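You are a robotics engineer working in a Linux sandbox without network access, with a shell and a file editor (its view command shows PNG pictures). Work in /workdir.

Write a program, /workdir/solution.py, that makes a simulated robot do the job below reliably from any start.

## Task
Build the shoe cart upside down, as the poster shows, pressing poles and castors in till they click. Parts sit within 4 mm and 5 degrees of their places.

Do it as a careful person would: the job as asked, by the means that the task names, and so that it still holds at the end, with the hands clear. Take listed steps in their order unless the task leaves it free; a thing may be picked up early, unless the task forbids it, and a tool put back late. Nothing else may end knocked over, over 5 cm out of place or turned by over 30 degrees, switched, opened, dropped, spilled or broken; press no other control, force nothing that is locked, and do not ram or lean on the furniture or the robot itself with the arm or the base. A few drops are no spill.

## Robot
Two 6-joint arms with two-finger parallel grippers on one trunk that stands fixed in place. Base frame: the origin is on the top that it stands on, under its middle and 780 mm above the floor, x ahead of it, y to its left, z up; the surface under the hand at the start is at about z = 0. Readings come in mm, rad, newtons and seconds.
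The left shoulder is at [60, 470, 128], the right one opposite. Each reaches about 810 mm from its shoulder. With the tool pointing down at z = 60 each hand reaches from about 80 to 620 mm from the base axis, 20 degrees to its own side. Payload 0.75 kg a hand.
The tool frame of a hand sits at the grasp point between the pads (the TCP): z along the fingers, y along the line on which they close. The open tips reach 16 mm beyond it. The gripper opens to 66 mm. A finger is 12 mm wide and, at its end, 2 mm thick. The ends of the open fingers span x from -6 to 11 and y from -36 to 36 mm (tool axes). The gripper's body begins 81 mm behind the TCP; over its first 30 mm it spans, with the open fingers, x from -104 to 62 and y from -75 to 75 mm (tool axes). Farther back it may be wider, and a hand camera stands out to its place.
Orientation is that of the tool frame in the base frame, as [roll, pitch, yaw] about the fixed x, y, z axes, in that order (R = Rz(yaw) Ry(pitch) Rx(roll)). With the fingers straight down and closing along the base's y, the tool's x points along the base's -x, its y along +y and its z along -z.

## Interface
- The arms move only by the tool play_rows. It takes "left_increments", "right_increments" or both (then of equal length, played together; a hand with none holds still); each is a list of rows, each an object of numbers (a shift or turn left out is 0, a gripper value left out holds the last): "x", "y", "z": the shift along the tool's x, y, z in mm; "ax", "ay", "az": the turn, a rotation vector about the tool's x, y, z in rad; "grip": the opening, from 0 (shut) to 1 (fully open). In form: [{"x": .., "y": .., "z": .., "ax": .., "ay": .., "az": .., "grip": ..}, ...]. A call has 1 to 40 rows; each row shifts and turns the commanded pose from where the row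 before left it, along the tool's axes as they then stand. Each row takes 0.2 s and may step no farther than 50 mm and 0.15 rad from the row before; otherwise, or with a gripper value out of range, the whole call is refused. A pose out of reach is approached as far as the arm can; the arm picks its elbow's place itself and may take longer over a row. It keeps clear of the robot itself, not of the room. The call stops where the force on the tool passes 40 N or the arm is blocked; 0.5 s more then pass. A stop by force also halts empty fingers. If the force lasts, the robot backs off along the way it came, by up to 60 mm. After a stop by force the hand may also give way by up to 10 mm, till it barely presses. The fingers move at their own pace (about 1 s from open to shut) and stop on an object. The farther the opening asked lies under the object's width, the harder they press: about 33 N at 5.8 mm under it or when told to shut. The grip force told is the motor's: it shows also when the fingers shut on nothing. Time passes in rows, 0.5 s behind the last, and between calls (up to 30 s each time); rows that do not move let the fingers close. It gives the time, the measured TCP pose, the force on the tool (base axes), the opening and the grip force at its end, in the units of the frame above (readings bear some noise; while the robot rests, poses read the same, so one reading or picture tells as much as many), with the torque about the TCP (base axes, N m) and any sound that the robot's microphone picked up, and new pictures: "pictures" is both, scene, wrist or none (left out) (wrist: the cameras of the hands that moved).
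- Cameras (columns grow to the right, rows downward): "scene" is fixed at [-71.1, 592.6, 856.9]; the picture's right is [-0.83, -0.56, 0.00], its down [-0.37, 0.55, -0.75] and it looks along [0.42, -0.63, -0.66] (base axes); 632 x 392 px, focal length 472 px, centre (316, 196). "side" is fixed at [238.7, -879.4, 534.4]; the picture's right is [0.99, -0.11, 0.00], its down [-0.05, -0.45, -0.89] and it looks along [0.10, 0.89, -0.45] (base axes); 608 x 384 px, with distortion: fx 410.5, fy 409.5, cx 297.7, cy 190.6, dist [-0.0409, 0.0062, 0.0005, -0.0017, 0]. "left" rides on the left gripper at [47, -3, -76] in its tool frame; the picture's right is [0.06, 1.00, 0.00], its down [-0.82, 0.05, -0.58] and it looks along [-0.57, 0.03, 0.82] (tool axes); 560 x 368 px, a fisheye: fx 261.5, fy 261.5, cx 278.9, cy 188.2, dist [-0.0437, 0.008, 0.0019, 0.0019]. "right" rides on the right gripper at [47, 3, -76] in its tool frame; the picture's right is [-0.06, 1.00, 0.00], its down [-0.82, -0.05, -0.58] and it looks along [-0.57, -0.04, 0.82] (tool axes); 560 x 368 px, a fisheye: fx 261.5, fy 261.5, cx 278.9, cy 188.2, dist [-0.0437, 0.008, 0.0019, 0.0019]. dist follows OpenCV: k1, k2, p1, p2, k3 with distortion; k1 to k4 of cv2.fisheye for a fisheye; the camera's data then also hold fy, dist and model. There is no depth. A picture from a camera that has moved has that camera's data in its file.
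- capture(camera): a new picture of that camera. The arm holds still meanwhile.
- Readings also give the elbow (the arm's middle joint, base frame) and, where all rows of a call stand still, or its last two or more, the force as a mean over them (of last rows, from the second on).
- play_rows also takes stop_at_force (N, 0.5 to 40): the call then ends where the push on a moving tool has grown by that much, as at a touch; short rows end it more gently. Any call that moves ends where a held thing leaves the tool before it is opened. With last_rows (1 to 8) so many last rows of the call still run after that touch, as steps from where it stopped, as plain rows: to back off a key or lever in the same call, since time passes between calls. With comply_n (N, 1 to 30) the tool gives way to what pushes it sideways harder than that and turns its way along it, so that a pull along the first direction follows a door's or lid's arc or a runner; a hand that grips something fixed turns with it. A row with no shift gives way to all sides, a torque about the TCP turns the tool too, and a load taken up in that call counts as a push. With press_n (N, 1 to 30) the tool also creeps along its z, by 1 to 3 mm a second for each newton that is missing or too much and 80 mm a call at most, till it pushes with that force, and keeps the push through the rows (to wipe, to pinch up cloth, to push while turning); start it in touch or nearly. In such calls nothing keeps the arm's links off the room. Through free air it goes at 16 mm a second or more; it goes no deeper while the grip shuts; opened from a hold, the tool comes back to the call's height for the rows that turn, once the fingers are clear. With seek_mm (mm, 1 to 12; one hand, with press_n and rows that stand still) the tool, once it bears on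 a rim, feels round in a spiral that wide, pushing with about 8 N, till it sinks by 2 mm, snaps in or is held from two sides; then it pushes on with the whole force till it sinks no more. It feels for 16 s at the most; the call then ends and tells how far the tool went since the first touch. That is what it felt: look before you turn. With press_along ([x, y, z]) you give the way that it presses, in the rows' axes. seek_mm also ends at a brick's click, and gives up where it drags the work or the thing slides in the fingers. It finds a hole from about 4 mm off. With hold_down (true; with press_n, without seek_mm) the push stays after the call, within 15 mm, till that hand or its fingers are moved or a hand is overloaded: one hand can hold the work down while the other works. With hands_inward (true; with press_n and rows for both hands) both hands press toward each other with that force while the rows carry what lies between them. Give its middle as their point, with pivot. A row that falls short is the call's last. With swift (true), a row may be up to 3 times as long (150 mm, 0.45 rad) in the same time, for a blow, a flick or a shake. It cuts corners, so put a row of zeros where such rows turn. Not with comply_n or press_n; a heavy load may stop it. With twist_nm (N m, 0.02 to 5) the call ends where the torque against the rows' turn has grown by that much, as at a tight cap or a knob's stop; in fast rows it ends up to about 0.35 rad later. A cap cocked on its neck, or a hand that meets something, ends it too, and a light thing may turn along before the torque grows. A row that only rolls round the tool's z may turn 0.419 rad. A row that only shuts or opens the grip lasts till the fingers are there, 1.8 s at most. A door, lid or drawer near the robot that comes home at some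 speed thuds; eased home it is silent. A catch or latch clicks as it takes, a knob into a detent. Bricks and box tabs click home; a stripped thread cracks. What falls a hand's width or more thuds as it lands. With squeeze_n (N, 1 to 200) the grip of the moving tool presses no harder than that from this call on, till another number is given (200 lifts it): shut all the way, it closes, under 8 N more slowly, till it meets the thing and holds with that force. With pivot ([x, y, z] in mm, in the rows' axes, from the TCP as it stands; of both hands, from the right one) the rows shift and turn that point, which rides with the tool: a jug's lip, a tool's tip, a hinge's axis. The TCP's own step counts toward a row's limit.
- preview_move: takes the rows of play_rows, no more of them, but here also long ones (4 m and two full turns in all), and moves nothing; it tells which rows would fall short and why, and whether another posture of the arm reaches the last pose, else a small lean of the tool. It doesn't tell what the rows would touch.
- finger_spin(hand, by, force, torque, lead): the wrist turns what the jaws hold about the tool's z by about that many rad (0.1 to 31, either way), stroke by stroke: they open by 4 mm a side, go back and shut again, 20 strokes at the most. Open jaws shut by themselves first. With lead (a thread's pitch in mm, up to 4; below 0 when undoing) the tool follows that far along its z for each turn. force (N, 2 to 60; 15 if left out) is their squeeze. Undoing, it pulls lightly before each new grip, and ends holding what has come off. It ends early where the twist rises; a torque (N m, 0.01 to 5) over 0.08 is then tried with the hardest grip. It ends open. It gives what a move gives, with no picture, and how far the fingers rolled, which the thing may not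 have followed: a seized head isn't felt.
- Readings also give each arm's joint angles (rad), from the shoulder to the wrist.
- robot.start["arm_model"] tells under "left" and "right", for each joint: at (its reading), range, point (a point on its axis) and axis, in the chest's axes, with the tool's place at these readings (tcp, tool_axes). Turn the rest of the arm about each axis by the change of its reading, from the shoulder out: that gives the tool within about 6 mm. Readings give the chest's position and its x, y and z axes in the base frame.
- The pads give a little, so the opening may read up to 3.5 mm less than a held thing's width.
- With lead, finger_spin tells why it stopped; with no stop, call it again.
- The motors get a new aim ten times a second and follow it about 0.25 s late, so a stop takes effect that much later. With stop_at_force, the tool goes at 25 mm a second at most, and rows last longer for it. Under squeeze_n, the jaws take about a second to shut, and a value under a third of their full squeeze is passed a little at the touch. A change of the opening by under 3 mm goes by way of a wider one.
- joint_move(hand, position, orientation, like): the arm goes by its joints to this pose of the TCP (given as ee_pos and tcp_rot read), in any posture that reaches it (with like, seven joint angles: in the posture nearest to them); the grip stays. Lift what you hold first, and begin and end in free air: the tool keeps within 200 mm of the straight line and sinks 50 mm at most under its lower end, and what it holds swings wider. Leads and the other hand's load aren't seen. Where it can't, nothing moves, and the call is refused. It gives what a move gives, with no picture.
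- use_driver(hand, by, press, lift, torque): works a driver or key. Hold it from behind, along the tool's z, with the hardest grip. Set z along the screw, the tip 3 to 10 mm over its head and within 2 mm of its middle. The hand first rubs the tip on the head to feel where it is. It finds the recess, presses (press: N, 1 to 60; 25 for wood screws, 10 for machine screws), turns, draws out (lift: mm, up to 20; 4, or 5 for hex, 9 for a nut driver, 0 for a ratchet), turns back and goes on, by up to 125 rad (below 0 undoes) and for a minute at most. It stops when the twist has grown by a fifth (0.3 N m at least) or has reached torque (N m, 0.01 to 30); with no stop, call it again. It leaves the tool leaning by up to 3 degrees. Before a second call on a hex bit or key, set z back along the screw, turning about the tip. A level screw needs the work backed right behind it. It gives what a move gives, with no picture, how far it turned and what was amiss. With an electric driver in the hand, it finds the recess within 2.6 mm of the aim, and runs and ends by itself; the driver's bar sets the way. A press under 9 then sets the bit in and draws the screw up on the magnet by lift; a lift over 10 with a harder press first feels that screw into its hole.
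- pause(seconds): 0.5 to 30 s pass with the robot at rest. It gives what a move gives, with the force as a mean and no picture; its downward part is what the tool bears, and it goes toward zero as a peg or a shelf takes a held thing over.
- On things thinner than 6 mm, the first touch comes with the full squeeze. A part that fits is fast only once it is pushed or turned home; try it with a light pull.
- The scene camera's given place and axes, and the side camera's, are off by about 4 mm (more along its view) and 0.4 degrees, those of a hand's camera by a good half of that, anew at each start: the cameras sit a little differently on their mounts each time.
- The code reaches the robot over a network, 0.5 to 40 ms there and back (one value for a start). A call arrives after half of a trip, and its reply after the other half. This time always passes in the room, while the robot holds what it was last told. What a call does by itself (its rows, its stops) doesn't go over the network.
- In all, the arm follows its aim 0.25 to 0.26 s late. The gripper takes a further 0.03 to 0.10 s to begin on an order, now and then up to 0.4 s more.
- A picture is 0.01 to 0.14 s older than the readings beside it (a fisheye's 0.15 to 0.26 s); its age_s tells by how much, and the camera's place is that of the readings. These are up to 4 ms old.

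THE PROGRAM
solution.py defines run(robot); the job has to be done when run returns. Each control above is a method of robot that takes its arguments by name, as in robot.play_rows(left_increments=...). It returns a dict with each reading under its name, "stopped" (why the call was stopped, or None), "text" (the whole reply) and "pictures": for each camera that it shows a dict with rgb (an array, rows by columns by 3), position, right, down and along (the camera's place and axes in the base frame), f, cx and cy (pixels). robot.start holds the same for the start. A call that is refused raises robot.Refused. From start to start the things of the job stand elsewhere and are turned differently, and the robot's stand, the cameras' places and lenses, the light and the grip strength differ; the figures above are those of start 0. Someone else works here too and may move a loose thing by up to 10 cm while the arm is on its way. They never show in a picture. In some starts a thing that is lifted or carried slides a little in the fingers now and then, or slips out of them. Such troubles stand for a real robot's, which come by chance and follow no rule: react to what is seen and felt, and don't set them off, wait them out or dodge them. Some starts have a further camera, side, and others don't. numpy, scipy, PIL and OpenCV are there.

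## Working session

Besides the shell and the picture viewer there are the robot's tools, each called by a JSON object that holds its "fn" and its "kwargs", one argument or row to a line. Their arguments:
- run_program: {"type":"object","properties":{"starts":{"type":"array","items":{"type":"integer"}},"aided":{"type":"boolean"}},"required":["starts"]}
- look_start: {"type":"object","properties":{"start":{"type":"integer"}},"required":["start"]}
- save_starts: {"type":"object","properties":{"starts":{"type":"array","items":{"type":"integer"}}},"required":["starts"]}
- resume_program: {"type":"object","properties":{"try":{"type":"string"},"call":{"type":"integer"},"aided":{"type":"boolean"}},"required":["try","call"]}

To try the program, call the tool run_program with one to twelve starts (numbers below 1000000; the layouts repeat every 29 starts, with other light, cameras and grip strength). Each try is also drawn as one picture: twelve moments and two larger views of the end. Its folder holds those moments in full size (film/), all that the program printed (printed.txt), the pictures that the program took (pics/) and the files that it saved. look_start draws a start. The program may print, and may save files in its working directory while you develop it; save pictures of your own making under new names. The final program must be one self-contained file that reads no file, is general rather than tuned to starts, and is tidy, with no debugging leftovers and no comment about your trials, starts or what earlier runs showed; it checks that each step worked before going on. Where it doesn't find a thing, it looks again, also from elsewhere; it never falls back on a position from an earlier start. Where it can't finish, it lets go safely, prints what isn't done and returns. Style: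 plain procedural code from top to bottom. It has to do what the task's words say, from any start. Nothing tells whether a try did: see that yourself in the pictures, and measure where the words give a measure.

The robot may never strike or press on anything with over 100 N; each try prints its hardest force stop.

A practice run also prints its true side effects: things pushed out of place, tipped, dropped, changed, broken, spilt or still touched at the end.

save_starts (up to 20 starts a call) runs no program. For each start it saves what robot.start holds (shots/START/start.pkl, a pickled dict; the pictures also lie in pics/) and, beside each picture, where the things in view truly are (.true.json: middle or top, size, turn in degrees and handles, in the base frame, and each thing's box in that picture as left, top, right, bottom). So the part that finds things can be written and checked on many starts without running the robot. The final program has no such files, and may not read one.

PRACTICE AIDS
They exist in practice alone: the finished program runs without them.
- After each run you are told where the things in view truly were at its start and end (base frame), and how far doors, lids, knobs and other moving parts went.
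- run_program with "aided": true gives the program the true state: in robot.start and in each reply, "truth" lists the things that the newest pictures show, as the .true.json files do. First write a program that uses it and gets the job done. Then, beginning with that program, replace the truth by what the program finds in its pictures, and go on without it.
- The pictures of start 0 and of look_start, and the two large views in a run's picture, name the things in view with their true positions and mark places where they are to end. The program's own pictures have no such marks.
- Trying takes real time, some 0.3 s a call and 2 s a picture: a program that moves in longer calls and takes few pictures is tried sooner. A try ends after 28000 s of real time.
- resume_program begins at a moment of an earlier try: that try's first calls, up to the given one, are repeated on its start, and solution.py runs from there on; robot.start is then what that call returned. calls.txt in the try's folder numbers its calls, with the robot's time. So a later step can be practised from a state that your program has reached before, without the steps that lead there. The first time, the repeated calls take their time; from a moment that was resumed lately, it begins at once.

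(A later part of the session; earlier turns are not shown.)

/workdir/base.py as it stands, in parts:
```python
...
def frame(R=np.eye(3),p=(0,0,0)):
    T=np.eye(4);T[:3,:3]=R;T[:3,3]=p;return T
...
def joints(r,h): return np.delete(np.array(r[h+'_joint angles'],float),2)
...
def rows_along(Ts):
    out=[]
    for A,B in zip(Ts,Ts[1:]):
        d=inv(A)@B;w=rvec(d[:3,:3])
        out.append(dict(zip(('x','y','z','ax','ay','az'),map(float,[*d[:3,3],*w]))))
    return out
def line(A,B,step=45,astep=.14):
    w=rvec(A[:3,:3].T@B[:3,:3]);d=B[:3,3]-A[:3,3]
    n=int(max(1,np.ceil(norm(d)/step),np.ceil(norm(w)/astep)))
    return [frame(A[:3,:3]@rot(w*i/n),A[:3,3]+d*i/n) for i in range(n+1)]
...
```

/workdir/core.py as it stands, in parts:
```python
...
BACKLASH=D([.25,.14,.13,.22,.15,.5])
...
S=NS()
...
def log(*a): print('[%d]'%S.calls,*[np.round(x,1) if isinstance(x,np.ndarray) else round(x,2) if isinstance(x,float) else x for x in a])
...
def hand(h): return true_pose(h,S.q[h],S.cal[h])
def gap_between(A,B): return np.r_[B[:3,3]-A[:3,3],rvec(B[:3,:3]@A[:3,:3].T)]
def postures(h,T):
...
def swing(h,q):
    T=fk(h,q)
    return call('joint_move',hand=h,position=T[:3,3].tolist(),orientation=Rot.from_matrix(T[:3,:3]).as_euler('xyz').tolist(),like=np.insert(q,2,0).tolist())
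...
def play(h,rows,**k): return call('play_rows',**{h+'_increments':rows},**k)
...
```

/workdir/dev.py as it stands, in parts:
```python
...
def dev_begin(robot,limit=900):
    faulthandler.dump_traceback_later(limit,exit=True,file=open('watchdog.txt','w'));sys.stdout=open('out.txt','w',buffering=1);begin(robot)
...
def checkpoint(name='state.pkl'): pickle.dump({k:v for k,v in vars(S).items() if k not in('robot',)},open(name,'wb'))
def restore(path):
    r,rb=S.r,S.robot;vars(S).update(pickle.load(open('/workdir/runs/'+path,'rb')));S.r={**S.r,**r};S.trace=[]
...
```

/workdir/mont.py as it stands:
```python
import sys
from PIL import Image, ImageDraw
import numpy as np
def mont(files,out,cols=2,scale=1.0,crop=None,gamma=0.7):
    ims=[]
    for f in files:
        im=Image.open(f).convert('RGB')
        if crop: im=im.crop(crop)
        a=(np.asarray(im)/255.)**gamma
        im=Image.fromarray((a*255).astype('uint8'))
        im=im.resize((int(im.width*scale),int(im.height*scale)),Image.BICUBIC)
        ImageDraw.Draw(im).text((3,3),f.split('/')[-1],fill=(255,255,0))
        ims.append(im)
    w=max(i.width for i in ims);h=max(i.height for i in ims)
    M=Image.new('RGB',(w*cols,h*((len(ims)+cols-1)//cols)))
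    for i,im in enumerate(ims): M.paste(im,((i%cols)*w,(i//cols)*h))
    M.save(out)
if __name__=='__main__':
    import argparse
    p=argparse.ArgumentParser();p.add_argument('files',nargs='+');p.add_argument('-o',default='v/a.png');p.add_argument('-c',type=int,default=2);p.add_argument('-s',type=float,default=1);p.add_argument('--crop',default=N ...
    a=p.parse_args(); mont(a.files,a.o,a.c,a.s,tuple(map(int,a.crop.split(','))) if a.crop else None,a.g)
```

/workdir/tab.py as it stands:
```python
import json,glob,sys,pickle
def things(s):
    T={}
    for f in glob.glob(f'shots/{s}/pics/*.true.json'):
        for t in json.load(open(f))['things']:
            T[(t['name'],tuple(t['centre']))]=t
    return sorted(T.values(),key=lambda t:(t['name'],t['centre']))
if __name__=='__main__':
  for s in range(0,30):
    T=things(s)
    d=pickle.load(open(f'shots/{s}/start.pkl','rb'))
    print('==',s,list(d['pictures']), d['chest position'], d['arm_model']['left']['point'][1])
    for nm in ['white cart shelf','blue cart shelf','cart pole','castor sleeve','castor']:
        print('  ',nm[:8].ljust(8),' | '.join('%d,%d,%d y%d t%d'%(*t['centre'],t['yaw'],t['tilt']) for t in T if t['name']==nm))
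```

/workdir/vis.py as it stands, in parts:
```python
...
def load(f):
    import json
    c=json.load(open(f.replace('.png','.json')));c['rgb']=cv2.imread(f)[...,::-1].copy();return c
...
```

View /workdir/start0/pics/000_scene.png

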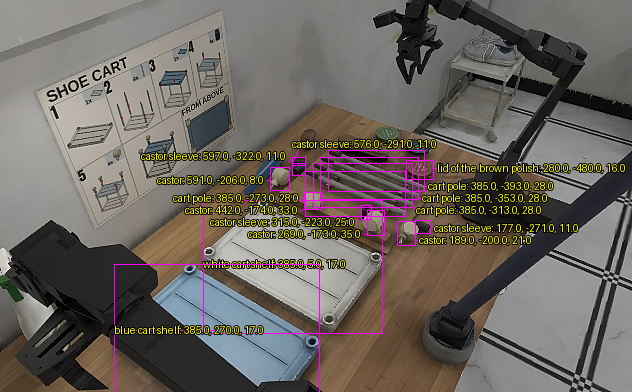

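```bash
cd /workdir; python tab.py | head -190
```

```text
== 0 ['scene', 'right', 'left', 'side'] [0.2, -0.1, 128.0] [60.0, 470.0, 0.0]
   white ca 385,5,17 y0 t0
   blue car 385,270,17 y0 t0
   cart pol 385,-393,28 y-90 t90 | 385,-353,28 y-90 t90 | 385,-313,28 y-90 t90 | 385,-273,28 y-90 t90
   castor s 177,-271,11 y90 t90 | 315,-223,25 y162 t0 | 576,-291,11 y171 t90 | 597,-322,11 y113 t90
   castor   189,-200,21 y178 t86 | 269,-173,35 y-90 t4 | 442,-174,33 y19 t45 | 591,-206,8 y172 t52
== 1 ['scene', 'right', 'left', 'side'] [0.1, 0.2, 128.1] [60.0, 470.0, 0.0]
   white ca 385,5,17 y0 t0
   blue car 385,270,17 y0 t0
   cart pol 385,-393,28 y-90 t90 | 385,-353,28 y-90 t90 | 385,-313,28 y-90 t90 | 385,-273,28 y-90 t90
   castor s 197,-290,17 y43 t0 | 212,-184,25 y-11 t0 | 361,-143,25 y178 t0 | 437,-147,25 y-90 t0
   castor   269,-173,35 y-90 t4 | 463,-232,26 y45 t90 | 524,-173,35 y-90 t4 | 626,-169,31 y-69 t119
== 2 ['scene', 'right', 'left', 'side'] [0.0, -0.1, 127.8] [60.0, 470.0, 0.0]
   white ca 385,5,17 y0 t0
   blue car 385,270,17 y0 t0
   cart pol 385,-393,28 y-90 t90 | 385,-353,28 y-90 t90 | 385,-313,28 y-90 t90 | 385,-273,28 y-90 t90
   castor s 188,-175,11 y87 t90 | 218,-233,25 y-59 t0 | 291,-218,25 y12 t0 | 593,-117,17 y-81 t0
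   castor   269,-173,35 y-90 t4 | 354,-173,35 y-90 t4 | 468,-166,33 y-126 t45 | 543,-204,16 y129 t52
== 3 ['scene', 'right', 'left', 'side'] [-0.0, 0.0, 128.0] [60.0, 470.0, 0.0]
   white ca 385,5,17 y0 t0
   blue car 385,270,17 y0 t0
   cart pol 385,-393,28 y-90 t90 | 385,-353,28 y-90 t90 | 385,-313,28 y-90 t90 | 385,-273,28 y-90 t90
   castor s 176,-322,11 y-87 t90 | 598,-230,17 y-1 t0 | 598,-99,17 y-9 t0 | 600,-51,17 y-133 t0
   castor   186,-132,18 y118 t90 | 275,-159,28 y180 t18 | 281,-218,16 y86 t52 | 445,-221,26 y49 t90
== 4 ['scene', 'right', 'left', 'side'] [-0.2, 0.0, 128.0] [60.0, 470.0, 0.0]
   white ca 382,113,17 y-2 t0
   blue car 455,290,31 y-9 t7
   cart pol 385,-294,28 y-90 t90 | 385,-254,28 y-90 t90 | 385,-214,28 y-90 t90 | 385,-174,28 y-90 t90
   castor s 210,-25,11 y-170 t90 | 308,-133,25 y55 t0 | 381,-136,25 y38 t0 | 594,-137,17 y-150 t0
   castor   164,-99,8 y99 t52 | 480,-133,16 y-89 t52 | 512,-39,26 y90 t97 | 576,-30,18 y52 t90
== 5 ['scene', 'right', 'left', 'side'] [0.1, 0.1, 128.1] [60.0, 470.0, 0.0]
   white ca 385,55,17 y0 t0
   blue car 385,320,17 y0 t0
   cart pol 382,-325,28 y-90 t90 | 382,-285,28 y-90 t90 | 382,-245,28 y-90 t90 | 383,-205,28 y-90 t90
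   castor s 169,-91,11 y-87 t90 | 322,-151,25 y-106 t0 | 404,-145,25 y167 t0 | 590,-235,17 y74 t0
   castor   268,-104,35 y-90 t4 | 353,-105,35 y-90 t4 | 439,-92,28 y170 t18 | 578,-97,8 y-150 t52
== 6 ['scene', 'right', 'left', 'side'] [-0.1, 0.0, 128.1] [60.0, 470.0, 0.0]
   white ca 385,5,17 y0 t0
   blue car 385,270,17 y0 t0
   cart pol 385,-393,28 y-90 t90 | 385,-353,28 y-90 t90 | 385,-313,28 y-90 t90 | 385,-273,28 y-90 t90
   castor s 181,-150,11 y92 t90 | 434,-223,25 y89 t0 | 504,-212,25 y80 t0 | 620,-152,17 y-41 t0
   castor   269,-173,35 y-90 t4 | 354,-173,35 y-90 t4 | 439,-173,35 y-90 t4 | 673,-128,11 y-74 t59
== 7 ['scene', 'right', 'left', 'side'] [0.1, -0.1, 128.0] [60.0, 470.0, 0.0]
   white ca 384,15,17 y-3 t0
   blue car 385,270,17 y0 t0
   cart pol 379,-385,28 y-92 t90 | 381,-345,28 y-92 t90 | 382,-305,28 y-92 t90 | 383,-265,28 y-92 t90
   castor s 238,-222,25 y-158 t0 | 328,-222,25 y122 t0 | 380,-218,25 y109 t0 | 601,-169,11 y76 t90
   castor   194,-184,23 y-2 t92 | 276,-116,22 y88 t88 | 490,-221,16 y-2 t52 | 628,-269,8 y178 t52
== 8 ['scene', 'right', 'left', 'side'] [0.1, -0.1, 128.0] [60.0, 470.0, 0.0]
   white ca 385,5,17 y0 t0
   blue car 385,270,17 y0 t0
   cart pol 384,-387,28 y-90 t90 | 384,-347,28 y-90 t90 | 384,-307,28 y-90 t90 | 384,-267,28 y-90 t90
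   castor s 177,-324,11 y-80 t90 | 256,-220,25 y-90 t0 | 606,-77,17 y173 t0 | 644,-138,17 y-14 t0
   castor   172,-183,31 y45 t119 | 268,-167,35 y-90 t4 | 353,-167,35 y-90 t4 | 595,-198,8 y91 t52
== 9 ['scene', 'right', 'left', 'side'] [-0.0, 0.1, 128.0] [60.0, 470.0, 0.0]
   white ca 385,5,17 y0 t0
   blue car 385,270,17 y0 t0
   cart pol 385,-393,28 y-90 t90 | 385,-353,28 y-90 t90 | 385,-313,28 y-90 t90 | 385,-273,28 y-90 t90
   castor s 174,-214,11 y91 t90 | 350,-215,25 y0 t0 | 436,-147,25 y-115 t0 | 608,-123,17 y-9 t0
   castor   277,-207,26 y-3 t24 | 354,-173,35 y-90 t4 | 458,-223,16 y-115 t52 | 620,-223,8 y-11 t52
== 10 ['scene', 'right', 'left', 'side'] [-0.1, 0.1, 128.1] [60.0, 470.0, 0.0]
   white ca 335,5,17 y0 t0
   blue car 335,270,17 y0 t0
   cart pol 335,-393,28 y-90 t90 | 335,-353,28 y-90 t90 | 335,-313,28 y-90 t90 | 335,-273,28 y-90 t90
   castor s 131,-179,11 y89 t90 | 148,-265,17 y-9 t0 | 251,-226,25 y-14 t0 | 538,-233,17 y177 t0
   castor   304,-173,35 y-90 t4 | 389,-173,35 y-90 t4 | 403,-234,16 y91 t52 | 456,-154,28 y121 t18
== 11 ['scene', 'right', 'left', 'side'] [-0.0, -0.0, 127.9] [60.0, 470.0, 0.0]
   white ca 385,10,17 y0 t0
   blue car 385,270,17 y0 t0
   cart pol 385,-393,28 y-90 t90 | 385,-353,28 y-90 t90 | 385,-313,28 y-90 t90 | 385,-273,28 y-90 t90
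   castor s 181,-222,11 y-94 t90 | 183,-246,11 y83 t90 | 186,-157,11 y-90 t90 | 577,-218,17 y129 t0
   castor   269,-173,35 y-90 t4 | 354,-173,35 y-90 t4 | 425,-137,25 y-90 t97 | 524,-173,35 y-90 t4
== 12 ['scene', 'right', 'left', 'side'] [-0.0, 0.2, 128.1] [60.0, 470.0, 0.0]
   white ca 385,8,21 y0 t2
   blue car 385,270,17 y0 t0
   cart pol 337,-245,28 y-86 t90 | 340,-285,28 y-86 t90 | 342,-325,28 y-86 t90 | 345,-364,28 y-86 t90
   castor s 245,-214,25 y92 t0 | 377,-195,25 y-86 t0 | 424,-186,25 y77 t0 | 548,-220,11 y-93 t90
   castor   216,-152,35 y-87 t4 | 301,-147,35 y-87 t4 | 544,-182,18 y148 t90 | 602,-154,8 y-9 t52
== 13 ['scene', 'right', 'left', 'side'] [-0.0, 0.1, 128.0] [60.0, 470.0, 0.0]
   white ca 335,8,17 y1 t0
   blue car 335,270,17 y0 t0
   cart pol 335,-393,28 y-90 t90 | 335,-353,28 y-90 t90 | 335,-313,28 y-90 t90 | 335,-273,28 y-90 t90
   castor s 292,-226,25 y-90 t0 | 423,-232,25 y-150 t0 | 523,-232,17 y147 t0 | 549,-52,17 y37 t0
   castor   145,-207,8 y151 t52 | 219,-173,35 y-90 t5 | 385,-139,26 y-90 t98 | 553,-191,8 y-101 t52
== 14 ['scene', 'right', 'left', 'side'] [-0.1, -0.1, 128.1] [60.0, 470.0, 0.0]
   white ca 385,5,17 y0 t0
   blue car 385,270,17 y0 t0
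   cart pol 385,-393,28 y-90 t90 | 385,-353,28 y-90 t90 | 385,-313,28 y-90 t90 | 385,-273,28 y-90 t90
   castor s 295,-221,25 y52 t0 | 342,-226,25 y-90 t0 | 597,-185,17 y-141 t0 | 599,-90,17 y-167 t0
   castor   269,-173,35 y-90 t4 | 396,-197,25 y164 t78 | 511,-214,16 y-83 t52 | 570,-253,10 y-5 t48
== 15 ['scene', 'right', 'left', 'side'] [-0.0, -0.1, 128.0] [60.0, 470.0, 0.0]
   white ca 385,10,17 y0 t0
   blue car 385,270,17 y0 t0
   cart pol 380,-387,28 y-91 t90 | 381,-347,28 y-91 t90 | 381,-307,28 y-91 t90 | 381,-267,28 y-91 t90
   castor s 173,-170,11 y89 t90 | 302,-226,25 y79 t0 | 321,-135,25 y54 t0 | 440,-227,25 y-14 t0
   castor   267,-166,35 y-91 t4 | 377,-139,26 y91 t70 | 522,-168,35 y-91 t4 | 589,-200,8 y-43 t52
== 16 ['scene', 'right', 'left', 'side'] [-0.0, 0.0, 128.0] [60.0, 470.0, 0.0]
   white ca 385,9,17 y-1 t0
   blue car 385,270,17 y0 t0
   cart pol 396,-382,28 y-90 t90 | 396,-342,28 y-90 t90 | 396,-302,28 y-90 t90 | 396,-262,28 y-90 t90
   castor s 188,-305,11 y-84 t90 | 195,-172,11 y-89 t90 | 198,-106,11 y52 t90 | 618,-249,17 y-88 t0
   castor   275,-146,28 y165 t18 | 277,-212,16 y113 t52 | 359,-148,28 y-1 t86 | 600,-153,8 y-34 t52
== 17 ['scene', 'right', 'left', 'side'] [-0.1, 0.2, 128.1] [60.0, 470.0, 0.0]
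   white ca 335,55,17 y0 t0
   blue car 343,319,17 y0 t0
   cart pol 335,-343,28 y-90 t90 | 335,-303,28 y-90 t90 | 335,-263,28 y-90 t90 | 335,-223,28 y-90 t90
   castor s 432,-187,25 y-2 t0 | 501,-97,25 y138 t0 | 534,-150,11 y-89 t90 | 555,-127,17 y76 t0
   castor   146,-134,23 y0 t90 | 304,-123,35 y-90 t5 | 425,-109,28 y-170 t18 | 576,-64,8 y-1 t51
== 18 ['scene', 'right', 'left', 'side'] [0.1, -0.1, 127.9] [60.0, 470.0, 0.0]
   white ca 385,55,17 y0 t0
   blue car 385,320,17 y0 t0
   cart pol 384,-263,28 y-90 t90 | 385,-343,28 y-90 t90 | 385,-303,28 y-90 t90 | 385,-223,28 y-90 t90
   castor s 181,-236,11 y94 t90 | 195,-98,17 y-26 t0 | 575,-153,17 y32 t0 | 592,-82,17 y117 t0
   castor   208,-165,13 y-142 t40 | 354,-123,35 y-90 t4 | 574,-241,12 y118 t41 | 599,-6,8 y5 t52
== 19 ['scene', 'right', 'left', 'side'] [-0.1, -0.1, 128.0] [60.0, 470.0, 0.0]
   white ca 385,5,17 y0 t0
   blue car 385,270,17 y0 t0
   cart pol 385,-393,28 y-90 t90 | 385,-353,28 y-90 t90 | 385,-313,28 y-90 t90 | 385,-273,28 y-90 t90
   castor s 197,-235,17 y41 t0 | 298,-219,25 y30 t0 | 504,-237,25 y110 t0 | 572,-256,17 y-6 t0
   castor   246,-219,16 y-173 t52 | 354,-173,35 y-90 t4 | 426,-224,26 y50 t90 | 666,-189,11 y-63 t58
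== 20 ['scene', 'right', 'left', 'side'] [0.0, -0.0, 128.0] [60.0, 470.0, 0.0]
   white ca 385,5,17 y0 t0
   blue car 385,270,17 y0 t0
   cart pol 385,-393,28 y-90 t90 | 385,-353,28 y-90 t90 | 385,-313,28 y-90 t90 | 385,-273,28 y-90 t90
   castor s 257,-226,25 y-90 t0 | 439,-201,25 y7 t0 | 498,-213,25 y-17 t0 | 581,-153,17 y-149 t0
   castor   188,-198,8 y131 t52 | 269,-173,35 y-90 t4 | 337,-222,16 y170 t52 | 628,-240,8 y178 t52
== 21 ['scene', 'right', 'left', 'side'] [0.0, 0.1, 128.0] [60.0, 470.0, 0.0]
   white ca 385,110,17 y-4 t0
   blue car 435,293,38 y-16 t7
   cart pol 371,-205,28 y-89 t90 | 371,-165,28 y-89 t90 | 372,-245,28 y-89 t90 | 373,-285,28 y-89 t90
   castor s 202,-124,25 y-34 t0 | 377,-128,25 y-121 t0 | 487,-120,25 y130 t0 | 591,84,17 y-2 t0
   castor   206,-32,25 y91 t100 | 339,-66,35 y-89 t4 | 451,-47,28 y-166 t18 | 598,-72,18 y112 t90
== 22 ['scene', 'right', 'left', 'side'] [0.2, -0.1, 128.0] [60.0, 470.0, 0.0]
   white ca 349,19,21 y1 t2
   blue car 335,270,17 y0 t0
   cart pol 320,-355,28 y-93 t90 | 322,-315,28 y-93 t90 | 324,-275,28 y-93 t90 | 326,-235,28 y-93 t90
   castor s 127,-181,11 y90 t90 | 249,-186,25 y-51 t0 | 455,-194,25 y-93 t0 | 570,-65,17 y82 t0
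   castor   216,-130,35 y-92 t7 | 300,-134,35 y-93 t5 | 386,-123,28 y-158 t18 | 546,-154,18 y76 t90
== 23 ['scene', 'right', 'left', 'side'] [-0.0, -0.2, 128.1] [60.0, 470.0, 0.0]
   white ca 385,5,17 y0 t0
   blue car 385,270,17 y0 t0
   cart pol 382,-256,28 y-87 t90 | 384,-296,28 y-87 t90 | 385,-336,28 y-87 t90 | 387,-376,28 y-87 t90
   castor s 179,-316,11 y86 t90 | 248,-226,25 y-154 t0 | 319,-211,25 y-101 t0 | 596,-176,17 y-157 t0
   castor   165,-145,18 y-70 t90 | 346,-157,35 y-87 t4 | 378,-212,16 y90 t52 | 540,-198,16 y-125 t53
== 24 ['scene', 'right', 'left', 'side'] [0.1, 0.2, 128.0] [60.0, 470.0, 0.0]
   white ca 385,63,17 y0 t0
   blue car 385,320,17 y0 t0
   cart pol 385,-343,28 y-90 t90 | 385,-303,28 y-90 t90 | 385,-263,28 y-90 t90 | 385,-223,28 y-90 t90
   castor s 176,-120,11 y84 t90 | 575,-176,17 y20 t0 | 597,-216,11 y-91 t90 | 600,-280,11 y104 t90
   castor   288,-107,28 y-180 t18 | 377,-173,16 y85 t52 | 393,-86,25 y90 t97 | 467,-171,26 y30 t90
== 25 ['scene', 'right', 'left', 'side'] [0.1, 0.0, 128.1] [60.0, 470.0, 0.0]
   white ca 385,55,17 y0 t0
   blue car 385,320,17 y0 t0
   cart pol 385,-343,28 y-90 t90 | 385,-303,28 y-90 t90 | 385,-263,28 y-90 t90 | 385,-223,28 y-90 t90
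   castor s 152,-89,11 y103 t90 | 389,-170,25 y-151 t0 | 441,-164,25 y156 t0 | 581,-242,17 y-86 t0
   castor   188,-152,18 y-100 t90 | 490,-190,26 y-13 t90 | 586,-181,8 y-15 t52 | 724,-127,44 y-108 t178
== 26 ['scene', 'right', 'left', 'side'] [0.1, 0.1, 127.9] [60.0, 470.0, 0.0]
   white ca 333,73,17 y-1 t0
   blue car 347,319,17 y-2 t0
   cart pol 335,-343,28 y-90 t90 | 335,-303,28 y-90 t90 | 335,-263,28 y-90 t90 | 335,-223,28 y-90 t90
   castor s 498,-174,25 y93 t0 | 544,-246,11 y85 t90 | 545,-100,17 y150 t0 | 554,-137,17 y-67 t0
   castor   163,-91,12 y2 t62 | 304,-78,23 y-90 t95 | 420,-178,16 y-116 t52 | 454,-72,18 y-157 t90
== 27 ['scene', 'right', 'left', 'side'] [0.1, -0.0, 128.0] [60.0, 470.0, 0.0]
   white ca 385,6,17 y0 t0
   blue car 385,270,17 y0 t0
   cart pol 385,-393,28 y-90 t90 | 385,-353,28 y-90 t90 | 385,-313,28 y-90 t90 | 385,-273,28 y-90 t90
   castor s 400,-221,25 y-44 t0 | 488,-223,25 y25 t0 | 577,-131,11 y145 t90 | 582,-310,11 y-105 t90
   castor   157,-299,18 y-108 t90 | 269,-173,35 y-90 t4 | 439,-173,35 y-90 t4 | 596,-209,8 y172 t52
== 28 ['scene', 'right', 'left', 'side'] [-0.1, 0.1, 128.1] [60.0, 470.0, 0.0]
   white ca 385,7,17 y-1 t0
   blue car 385,270,17 y0 t0
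   cart pol 384,-394,28 y-90 t90 | 384,-354,28 y-90 t90 | 385,-314,28 y-90 t90 | 385,-274,28 y-90 t90
   castor s 178,-302,11 y94 t90 | 186,-236,11 y91 t90 | 219,-123,11 y180 t90 | 310,-219,25 y-71 t0
   castor   270,-173,35 y-90 t4 | 355,-174,35 y-90 t4 | 440,-174,35 y-90 t4 | 587,-186,18 y-120 t90
== 29 ['scene', 'right', 'left', 'side'] [-0.0, -0.0, 127.9] [60.0, 470.0, 0.0]
   white ca 385,5,17 y0 t0
   blue car 385,270,17 y0 t0
   cart pol 385,-393,28 y-90 t90 | 385,-353,28 y-90 t90 | 385,-313,28 y-90 t90 | 385,-273,28 y-90 t90
   castor s 177,-271,11 y90 t90 | 315,-223,25 y162 t0 | 576,-292,11 y171 t90 | 597,-322,11 y113 t90
   castor   189,-200,21 y178 t86 | 269,-173,35 y-90 t4 | 442,-174,33 y19 t45 | 591,-206,8 y172 t52
```

```bash
cd /workdir; ls runs; ls runs/003*/pics runs/005_start0/pics | head -120; ls v; ls shots/30/pics shots/31/pics; python - <<'E'
import pickle
for s in range(40):
    d=pickle.load(open(f'shots/{s}/start.pkl','rb'));print(s,len(d['pictures']),end='; ')
E
```

```text
003_start0
004_start0
004_start6
004_start9
005_start0
006_start0
006_start6
006_start9
007_start0
007_start6
007_start9
008_start0
runs/003_start0/pics:
000_left.json
000_left.png
000_right.json
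000_right.png
000_scene.json
000_scene.png
000_side.json
000_side.png
001_right.json
001_right.png
005_right.json
005_right.png
007_right.json
007_right.png
008_right.json
008_right.png
009_right.json
009_right.png
010_right.json
010_right.png
012_right.json
012_right.png
013_right.json
013_right.png
014_right.json
014_right.png
015_right.json
015_right.png
015_scene.json
015_scene.png
016_left.json
016_left.png
017_left.json
017_left.png
020_left.json
020_left.png
021_left.json
021_left.png
021_scene.json
021_scene.png

runs/005_start0/pics:
000_left.json
000_left.png
000_right.json
000_right.png
000_scene.json
000_scene.png
000_side.json
000_side.png
002_right.json
002_right.png
006_right.json
006_right.png
009_right.json
009_right.png
013_right.json
013_right.png
017_right.json
017_right.png
020_right.json
020_right.png
024_right.json
024_right.png
028_right.json
028_right.png
032_right.json
032_right.png
036_right.json
036_right.png
040_right.json
040_right.png
044_right.json
044_right.png
048_right.json
048_right.png
051_right.json
051_right.png
055_right.json
055_right.png
060_left.json
060_left.png
064_left.json
064_left.png
067_left.json
067_left.png
071_left.json
071_left.png
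a.png
b.png
m0.png
m1.png
shots/30/pics:
000_left.json
000_left.png
000_left.true.json
000_right.json
000_right.png
000_right.true.json
000_scene.json
000_scene.png
000_scene.true.json
000_side.json
000_side.png
000_side.true.json

shots/31/pics:
000_left.json
000_left.png
000_left.true.json
000_right.json
000_right.png
000_right.true.json
000_scene.json
000_scene.png
000_scene.true.json
000_side.json
000_side.png
000_side.true.json
0 4; 1 4; 2 4; 3 4; 4 4; 5 4; 6 4; 7 4; 8 4; 9 4; 10 4; 11 4; 12 4; 13 4; 14 4; 15 4; 16 4; 17 4; 18 4; 19 4; 20 4; 21 4; 22 4; 23 4; 24 4; 25 4; 26 4; 27 4; 28 4; 29 4; 30 4; 31 4; 32 4; 33 4; 34 4; 35 4; 36 4; 37 4; 38 4; 39 4; 
```

View /workdir/start0/pics/000_side.png

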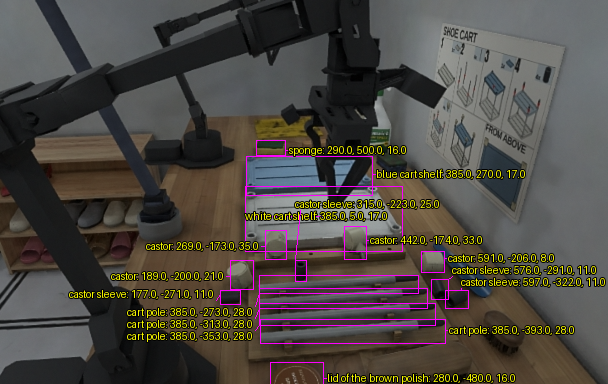

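```bash
cd /workdir; python mont.py runs/005_start0/pics/0{02,06,09,13,17,20}_right.png -c 2 -s 1.3 -o v/a.png; python mont.py runs/005_start0/pics/0{24,28,32,36,40,44}_right.png -c 2 -s 1.3 -o v/b.png
```

```text
(no output)
```

View /workdir/v/a.png

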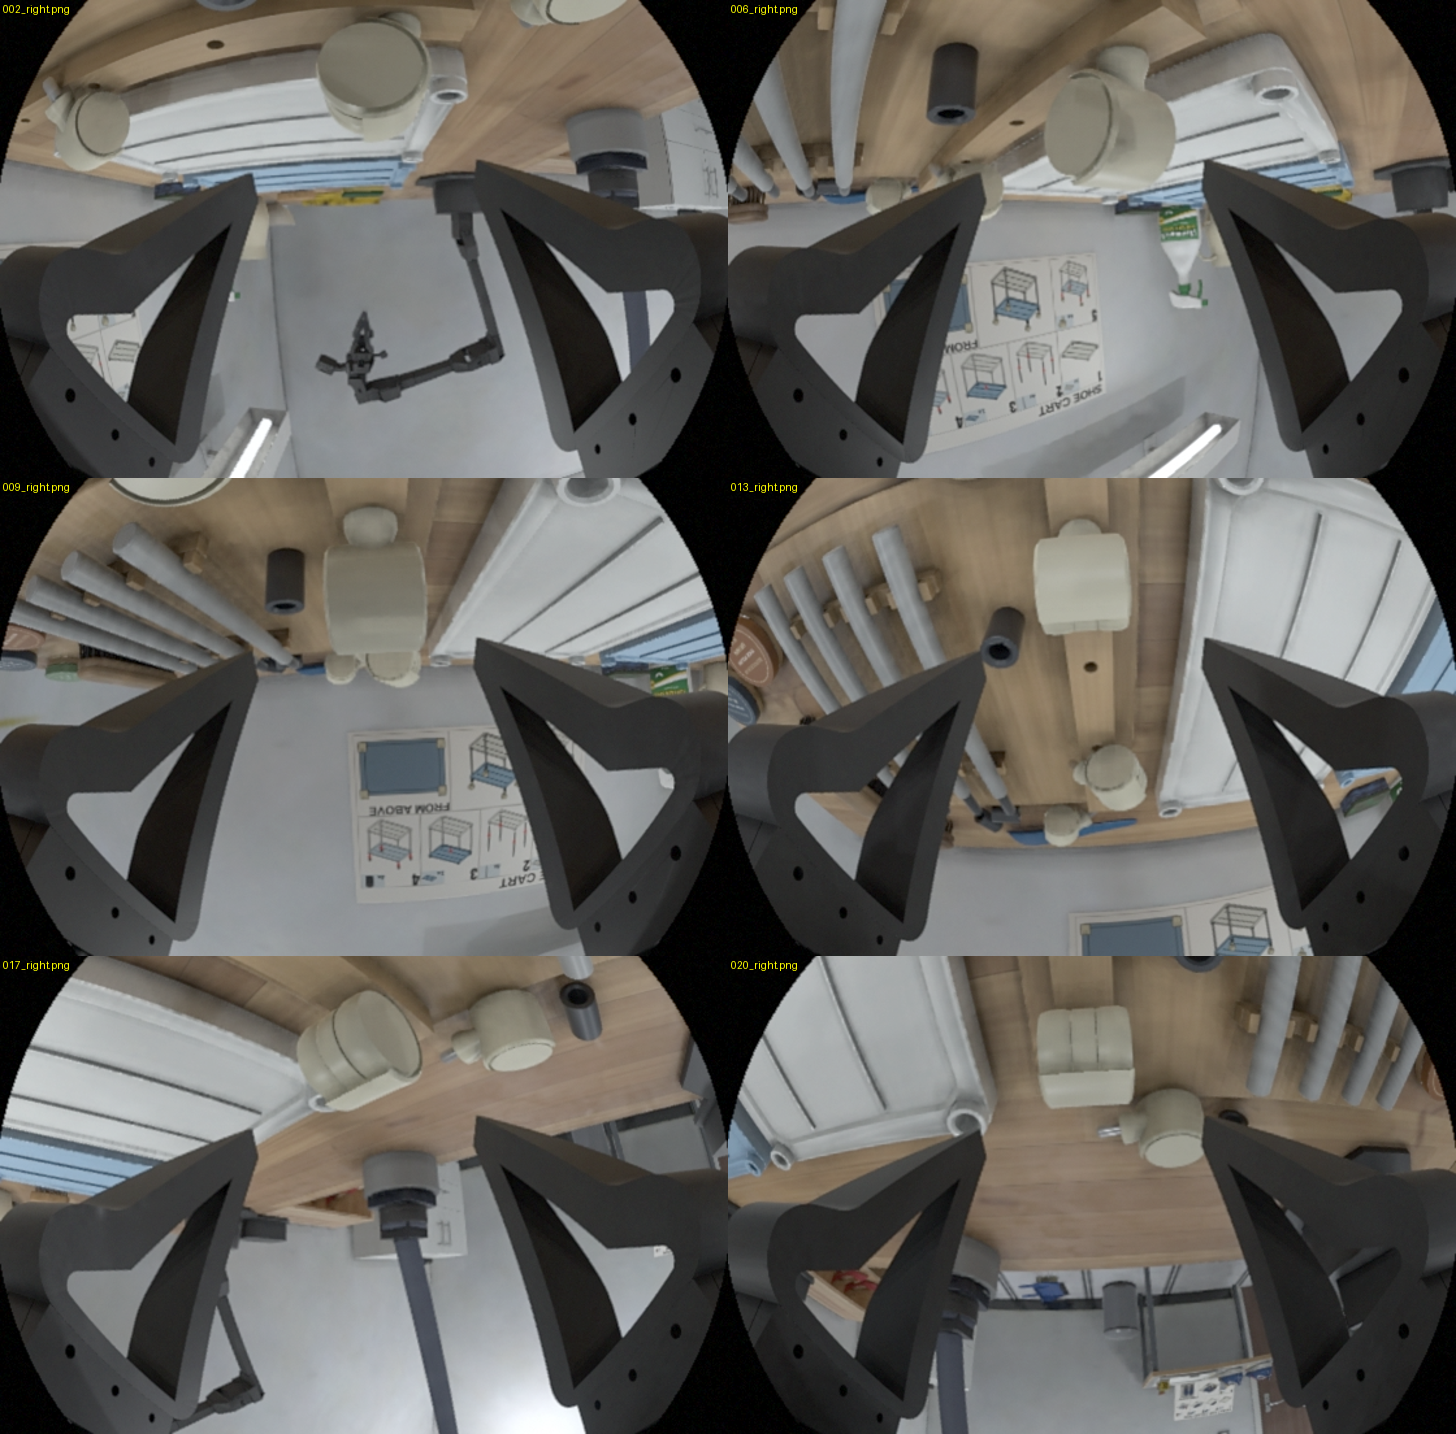

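View /workdir/v/b.png

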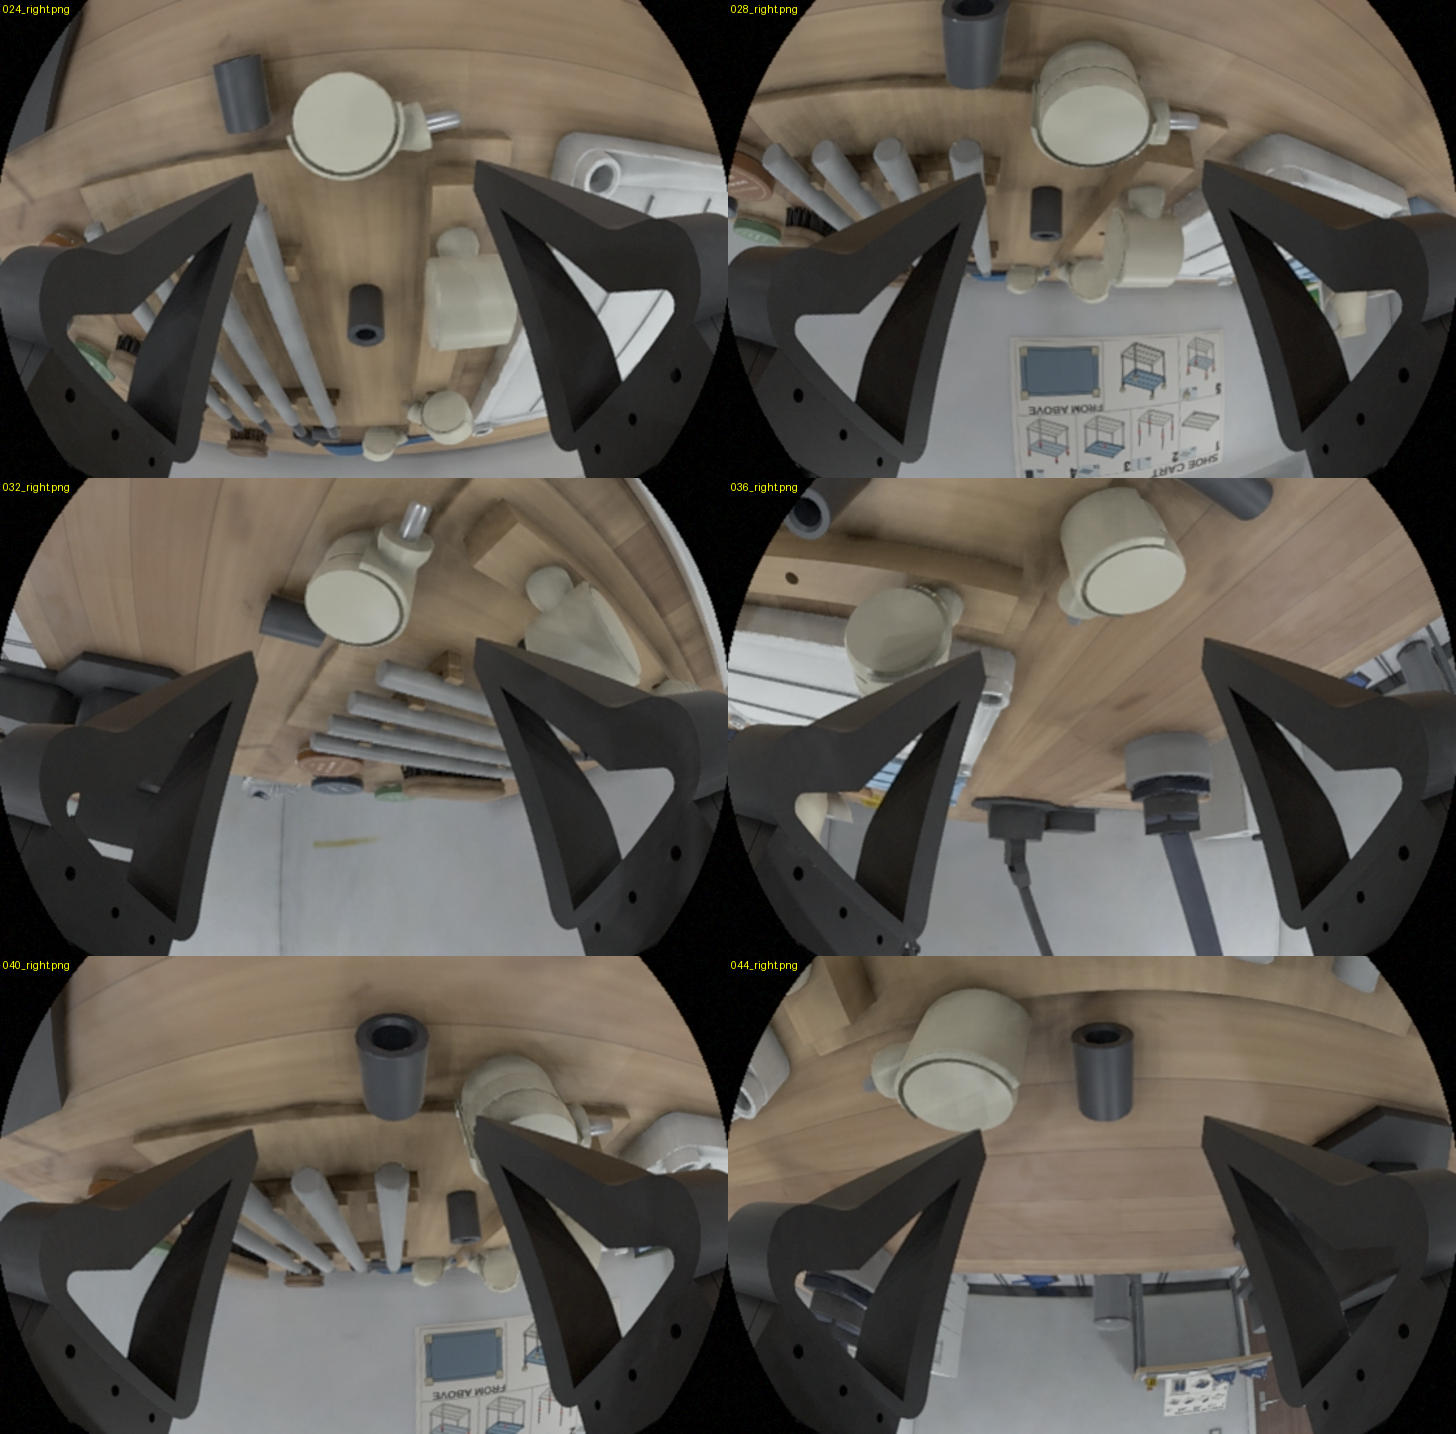

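```bash
cd /workdir; cat t7.py; cat > mot.py <<'E'
from core import *
def lead(q,way):
    """how far the command has to lie beyond the joints: gravity, and friction against the way they last went"""
    a,b=q[1]+BEND,q[1]+q[2];sa,sb,cb=np.sin(a),np.sin(b),np.cos(b)
    w=sb*np.cos(q[4])+cb*np.sin(q[4])*np.cos(q[3])
    g=np.array([0,1.2*sa+sb+.27*w,sb+.27*w,sb*np.sin(q[3])*np.sin(q[4]),sb*np.cos(q[3])*np.cos(q[4])+cb*np.sin(q[4]),0])
    return (g*[0,-14.5,0,6,-4.8,0]+[0,0,-6.5,0,0,0]+way*([3.2,8,5.7,3.2,4,4.5]+np.abs(g)*[0,7,2.5,3,0,0]))/1000
def spaced(h,qs,step):
    out=[qs[0]]
    for a,b in zip(qs,qs[1:]):
        Ts=[fk(h,a+(b-a)*f) for f in np.linspace(0,1,9)];g=np.array([gap_between(A,B) for A,B in zip(Ts,Ts[1:])])
        n=int(np.ceil(max(8*norm(g[:,:3],axis=1).max()/step,8*norm(g[:,3:],axis=1).max()/min(.13,step/200),np.abs(b-a).max()/.16,1e-3)))
        out+=[a+(b-a)*(i+1)/n for i in range(n)]
    return out
def drive(h,qs,step=42,**k):
    """play the command through the joint positions qs"""
    qs=spaced(h,[S.cmd[h]]+list(qs),step);rows=rows_along([fk(h,q) for q in qs])
    for i in range(0,len(rows),40):
        r=play(h,rows[i:i+40],**k)
        if r['stopped']: log('stopped',r['stopped']);S.cmd[h]=joints(r,h)+lead(joints(r,h),0);return False
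    S.cmd[h]=qs[-1];return True
def follow(h,qs,step=42,**k):
    out=[];last=joints(S.r,h)
    for q in qs:
        way=np.clip((q-last)/.002,-1,1);out+=[q+lead(q,way)+way*BACKLASH];last=q
    return drive(h,out,step,**k)
def near(h,T,q=None):
    q=S.q[h] if q is None else q
    sols=[s for s in postures(h,T) if s[4]>0]
    return min(sols,key=lambda s:norm(s-q)) if sols else None
def straight(h,T,step=20,**k):
    qs=[near(h,A) for A in line(hand(h),T,step,.1)[1:]]
    return follow(h,qs,step*1.5,**k)
def err(h,T):
    g=gap_between(hand(h),T);return np.r_[g[:3],np.degrees(g[3:])]
def show(r=None):
    t=(r or S.r)['text'];print('   ',' | '.join(l for l in t.split('\n') if not any(w in l for w in('left_' if S.h=='right' else 'right_','chest','elbow','truth')))[:900])
E
cat > solution.py <<'E'
import sys;sys.path.insert(0,'/workdir')
from dev import *
from mot import *
def run(robot):
    dev_begin(robot,500);restore('008_start0/state.pkl')
    h=S.h='right';rng=np.random.default_rng(0);S.cmd={}
    for a in SH: S.cmd[a]=joints(S.r,a);swing(a,S.cmd[a])
    for T0 in [frame(aim(D(70),D(20)),[520,-100,140]),frame(aim(D(40),D(30)),[520,-100,340]),frame(aim(D(0),D(85)),[350,-300,140]),frame(aim(D(20),D(20)),[220,-100,340])]:
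        q=near(h,T0);log(np.degrees(q));follow(h,[q]);log(err(h,T0))
        for k in range(6):
            T=frame(T0[:3,:3],T0[:3,3]+rng.uniform(-15,15,3));E=[]
            for i in range(3):
                straight(h,T,10);g=err(h,T);E.append('%.1f,%.1f,%.1f/%.1f'%(*g[:3],norm(g[3:]))+str(np.round((near(h,T)-S.q[h])*1000).astype(int)))
            log(' '.join(E))
    checkpoint('end.pkl')
E
```

```text
from core import *
import re
np.set_printoptions(suppress=True,linewidth=220,precision=4)
def lever(q):
    a,b=q[1]+BEND,q[1]+q[2];w=np.sin(b)*np.cos(q[4])+np.cos(b)*np.sin(q[4])*np.cos(q[3])
    return np.sin(a),np.sin(b),w,np.sin(b)*np.sin(q[3])*np.sin(q[4]), np.sin(b)*np.cos(q[3])*np.cos(q[4])+np.cos(b)*np.sin(q[4])
for s in (0,6,9):
  L=pickle.load(open(f'runs/007_start{s}/log.pkl','rb'));X=[]
  for l in open(f'runs/007_start{s}/out.txt'):
    m=re.match(r'(\d+)  (\w+) .*err \[(.*?)\]',l)
    if not m: continue
    i,h=int(m[1]),m[2];e=np.array(m[3].split(),float);T=pose(L[i],h);q=joints(L[i],h)
    C=frame(rot(D(e[3:])).T@T[:3,:3],T[:3,3]-e[:3])
    try: c=min(ik(h,C),key=lambda s:norm(s-q));qm=min(ik(h,T),key=lambda s:norm(s-q))
    except ValueError: continue
    X.append((q,c-qm,q-joints(L[i-1],h)))
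  for j in range(6):
    A=[];b=[]
    for q,l,d in X:
        if abs(d[j])<.05: continue
        sa,sb,w,w3,w4=lever(q);g=[0,1.2*sa+sb+.27*w,sb+.27*w,w3,w4,0][j];sg=np.sign(d[j])
        A.append([g,sg,sg*abs(g),1]);b.append(l[j])
    A,b=np.array(A),np.array(b)*1e3;x=np.linalg.lstsq(A,b,rcond=None)[0];print(s,j,len(b),x.round(1),np.std(A@x-b).round(1))
```

{"fn": "resume_program", "kwargs": {
  "try": "008_start0",
  "call": 26,
  "aided": true
}}

```text
start 0: the program ran to its end; ended at 132 s after 78 calls; force stops 0; side effects: none; picture: runs/009_start0/film.png
truly, at the start (base frame, mm): white cart shelf middle [385.0, 5.0, 17.0], turned 0.0 degrees; blue cart shelf middle [385.0, 270.0, 17.0], turned 0.0 degrees; castor sleeve middle [315.0, -223.0, 25.0], turned 162.0 degrees; castor sleeve middle [177.0, -271.0, 11.0], turned 90.0 degrees; castor sleeve middle [597.0, -322.0, 11.0], turned 113.0 degrees; castor sleeve middle [576.0, -291.0, 11.0], turned 171.0 degrees; cart pole middle [385.0, -273.0, 28.0], turned -90.0 degrees; castor middle [269.0, -173.0, 35.0], turned -90.0 degrees; cart pole middle [385.0, -313.0, 28.0], turned -90.0 degrees; castor middle [189.0, -200.0, 21.0], turned 178.0 degrees; cart pole middle [385.0, -353.0, 28.0], turned -90.0 degrees; castor middle [591.0, -206.0, 8.0], turned 172.0 degrees; cart pole middle [385.0, -393.0, 28.0], turned -90.0 degrees; castor middle [442.0, -174.0, 33.0], turned 19.0 degrees; lid of the brown polish middle [280.0, -480.0, 16.0], turned -80.0 degrees; sponge middle [290.0, 500.0, 16.0]
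truly, at the end (base frame, mm): white cart shelf middle [385.0, 5.0, 17.0], turned 0.0 degrees; blue cart shelf middle [385.0, 270.0, 17.0], turned 0.0 degrees; castor sleeve middle [315.0, -223.0, 25.0], turned 162.0 degrees; castor sleeve middle [177.0, -271.0, 11.0], turned 90.0 degrees; castor sleeve middle [597.0, -322.0, 11.0], turned 113.0 degrees; castor sleeve middle [576.0, -291.0, 11.0], turned 171.0 degrees; cart pole middle [385.0, -273.0, 28.0], turned -90.0 degrees; castor middle [269.0, -173.0, 35.0], turned -90.0 degrees; cart pole middle [385.0, -313.0, 28.0], turned -90.0 degrees; castor middle [189.0, -200.0, 21.0], turned 178.0 degrees; cart pole middle [385.0, -353.0, 28.0], turned -90.0 degrees; castor middle [591.0, -206.0, 8.0], turned 172.0 degrees; cart pole middle [385.0, -393.0, 28.0], turned -90.0 degrees; castor middle [442.0, -174.0, 33.0], turned 19.0 degrees; sponge middle [290.0, 500.0, 16.0]; first cart wheel pair middle [271.0, -173.0, 59.0], turned to -0.0 degrees (shut 0.0, open 360.0)
truly, parts that move: first cart wheel pair turns from 0 (shut) to 360 (open) degrees: -0 at the start, -0 to -0 on the way, -0 at the end; fourth cart wheel pair turns from 0 (shut) to 360 (open) degrees: -1.2 at the start, -1.2 to -1.2 on the way, -1.2 at the end; second cart wheel pair turns from 0 (shut) to 360 (open) degrees: 0.8 at the start, 0.8 to 0.8 on the way, 0.8 at the end; spray bottle trigger turns from 0 (shut) to 20 (open) degrees: -0 at the start, -0 to -0 on the way, -0 at the end; third cart wheel pair turns from 0 (shut) to 360 (open) degrees: 44 at the start, 44 to 44 on the way, 44 at the end
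```

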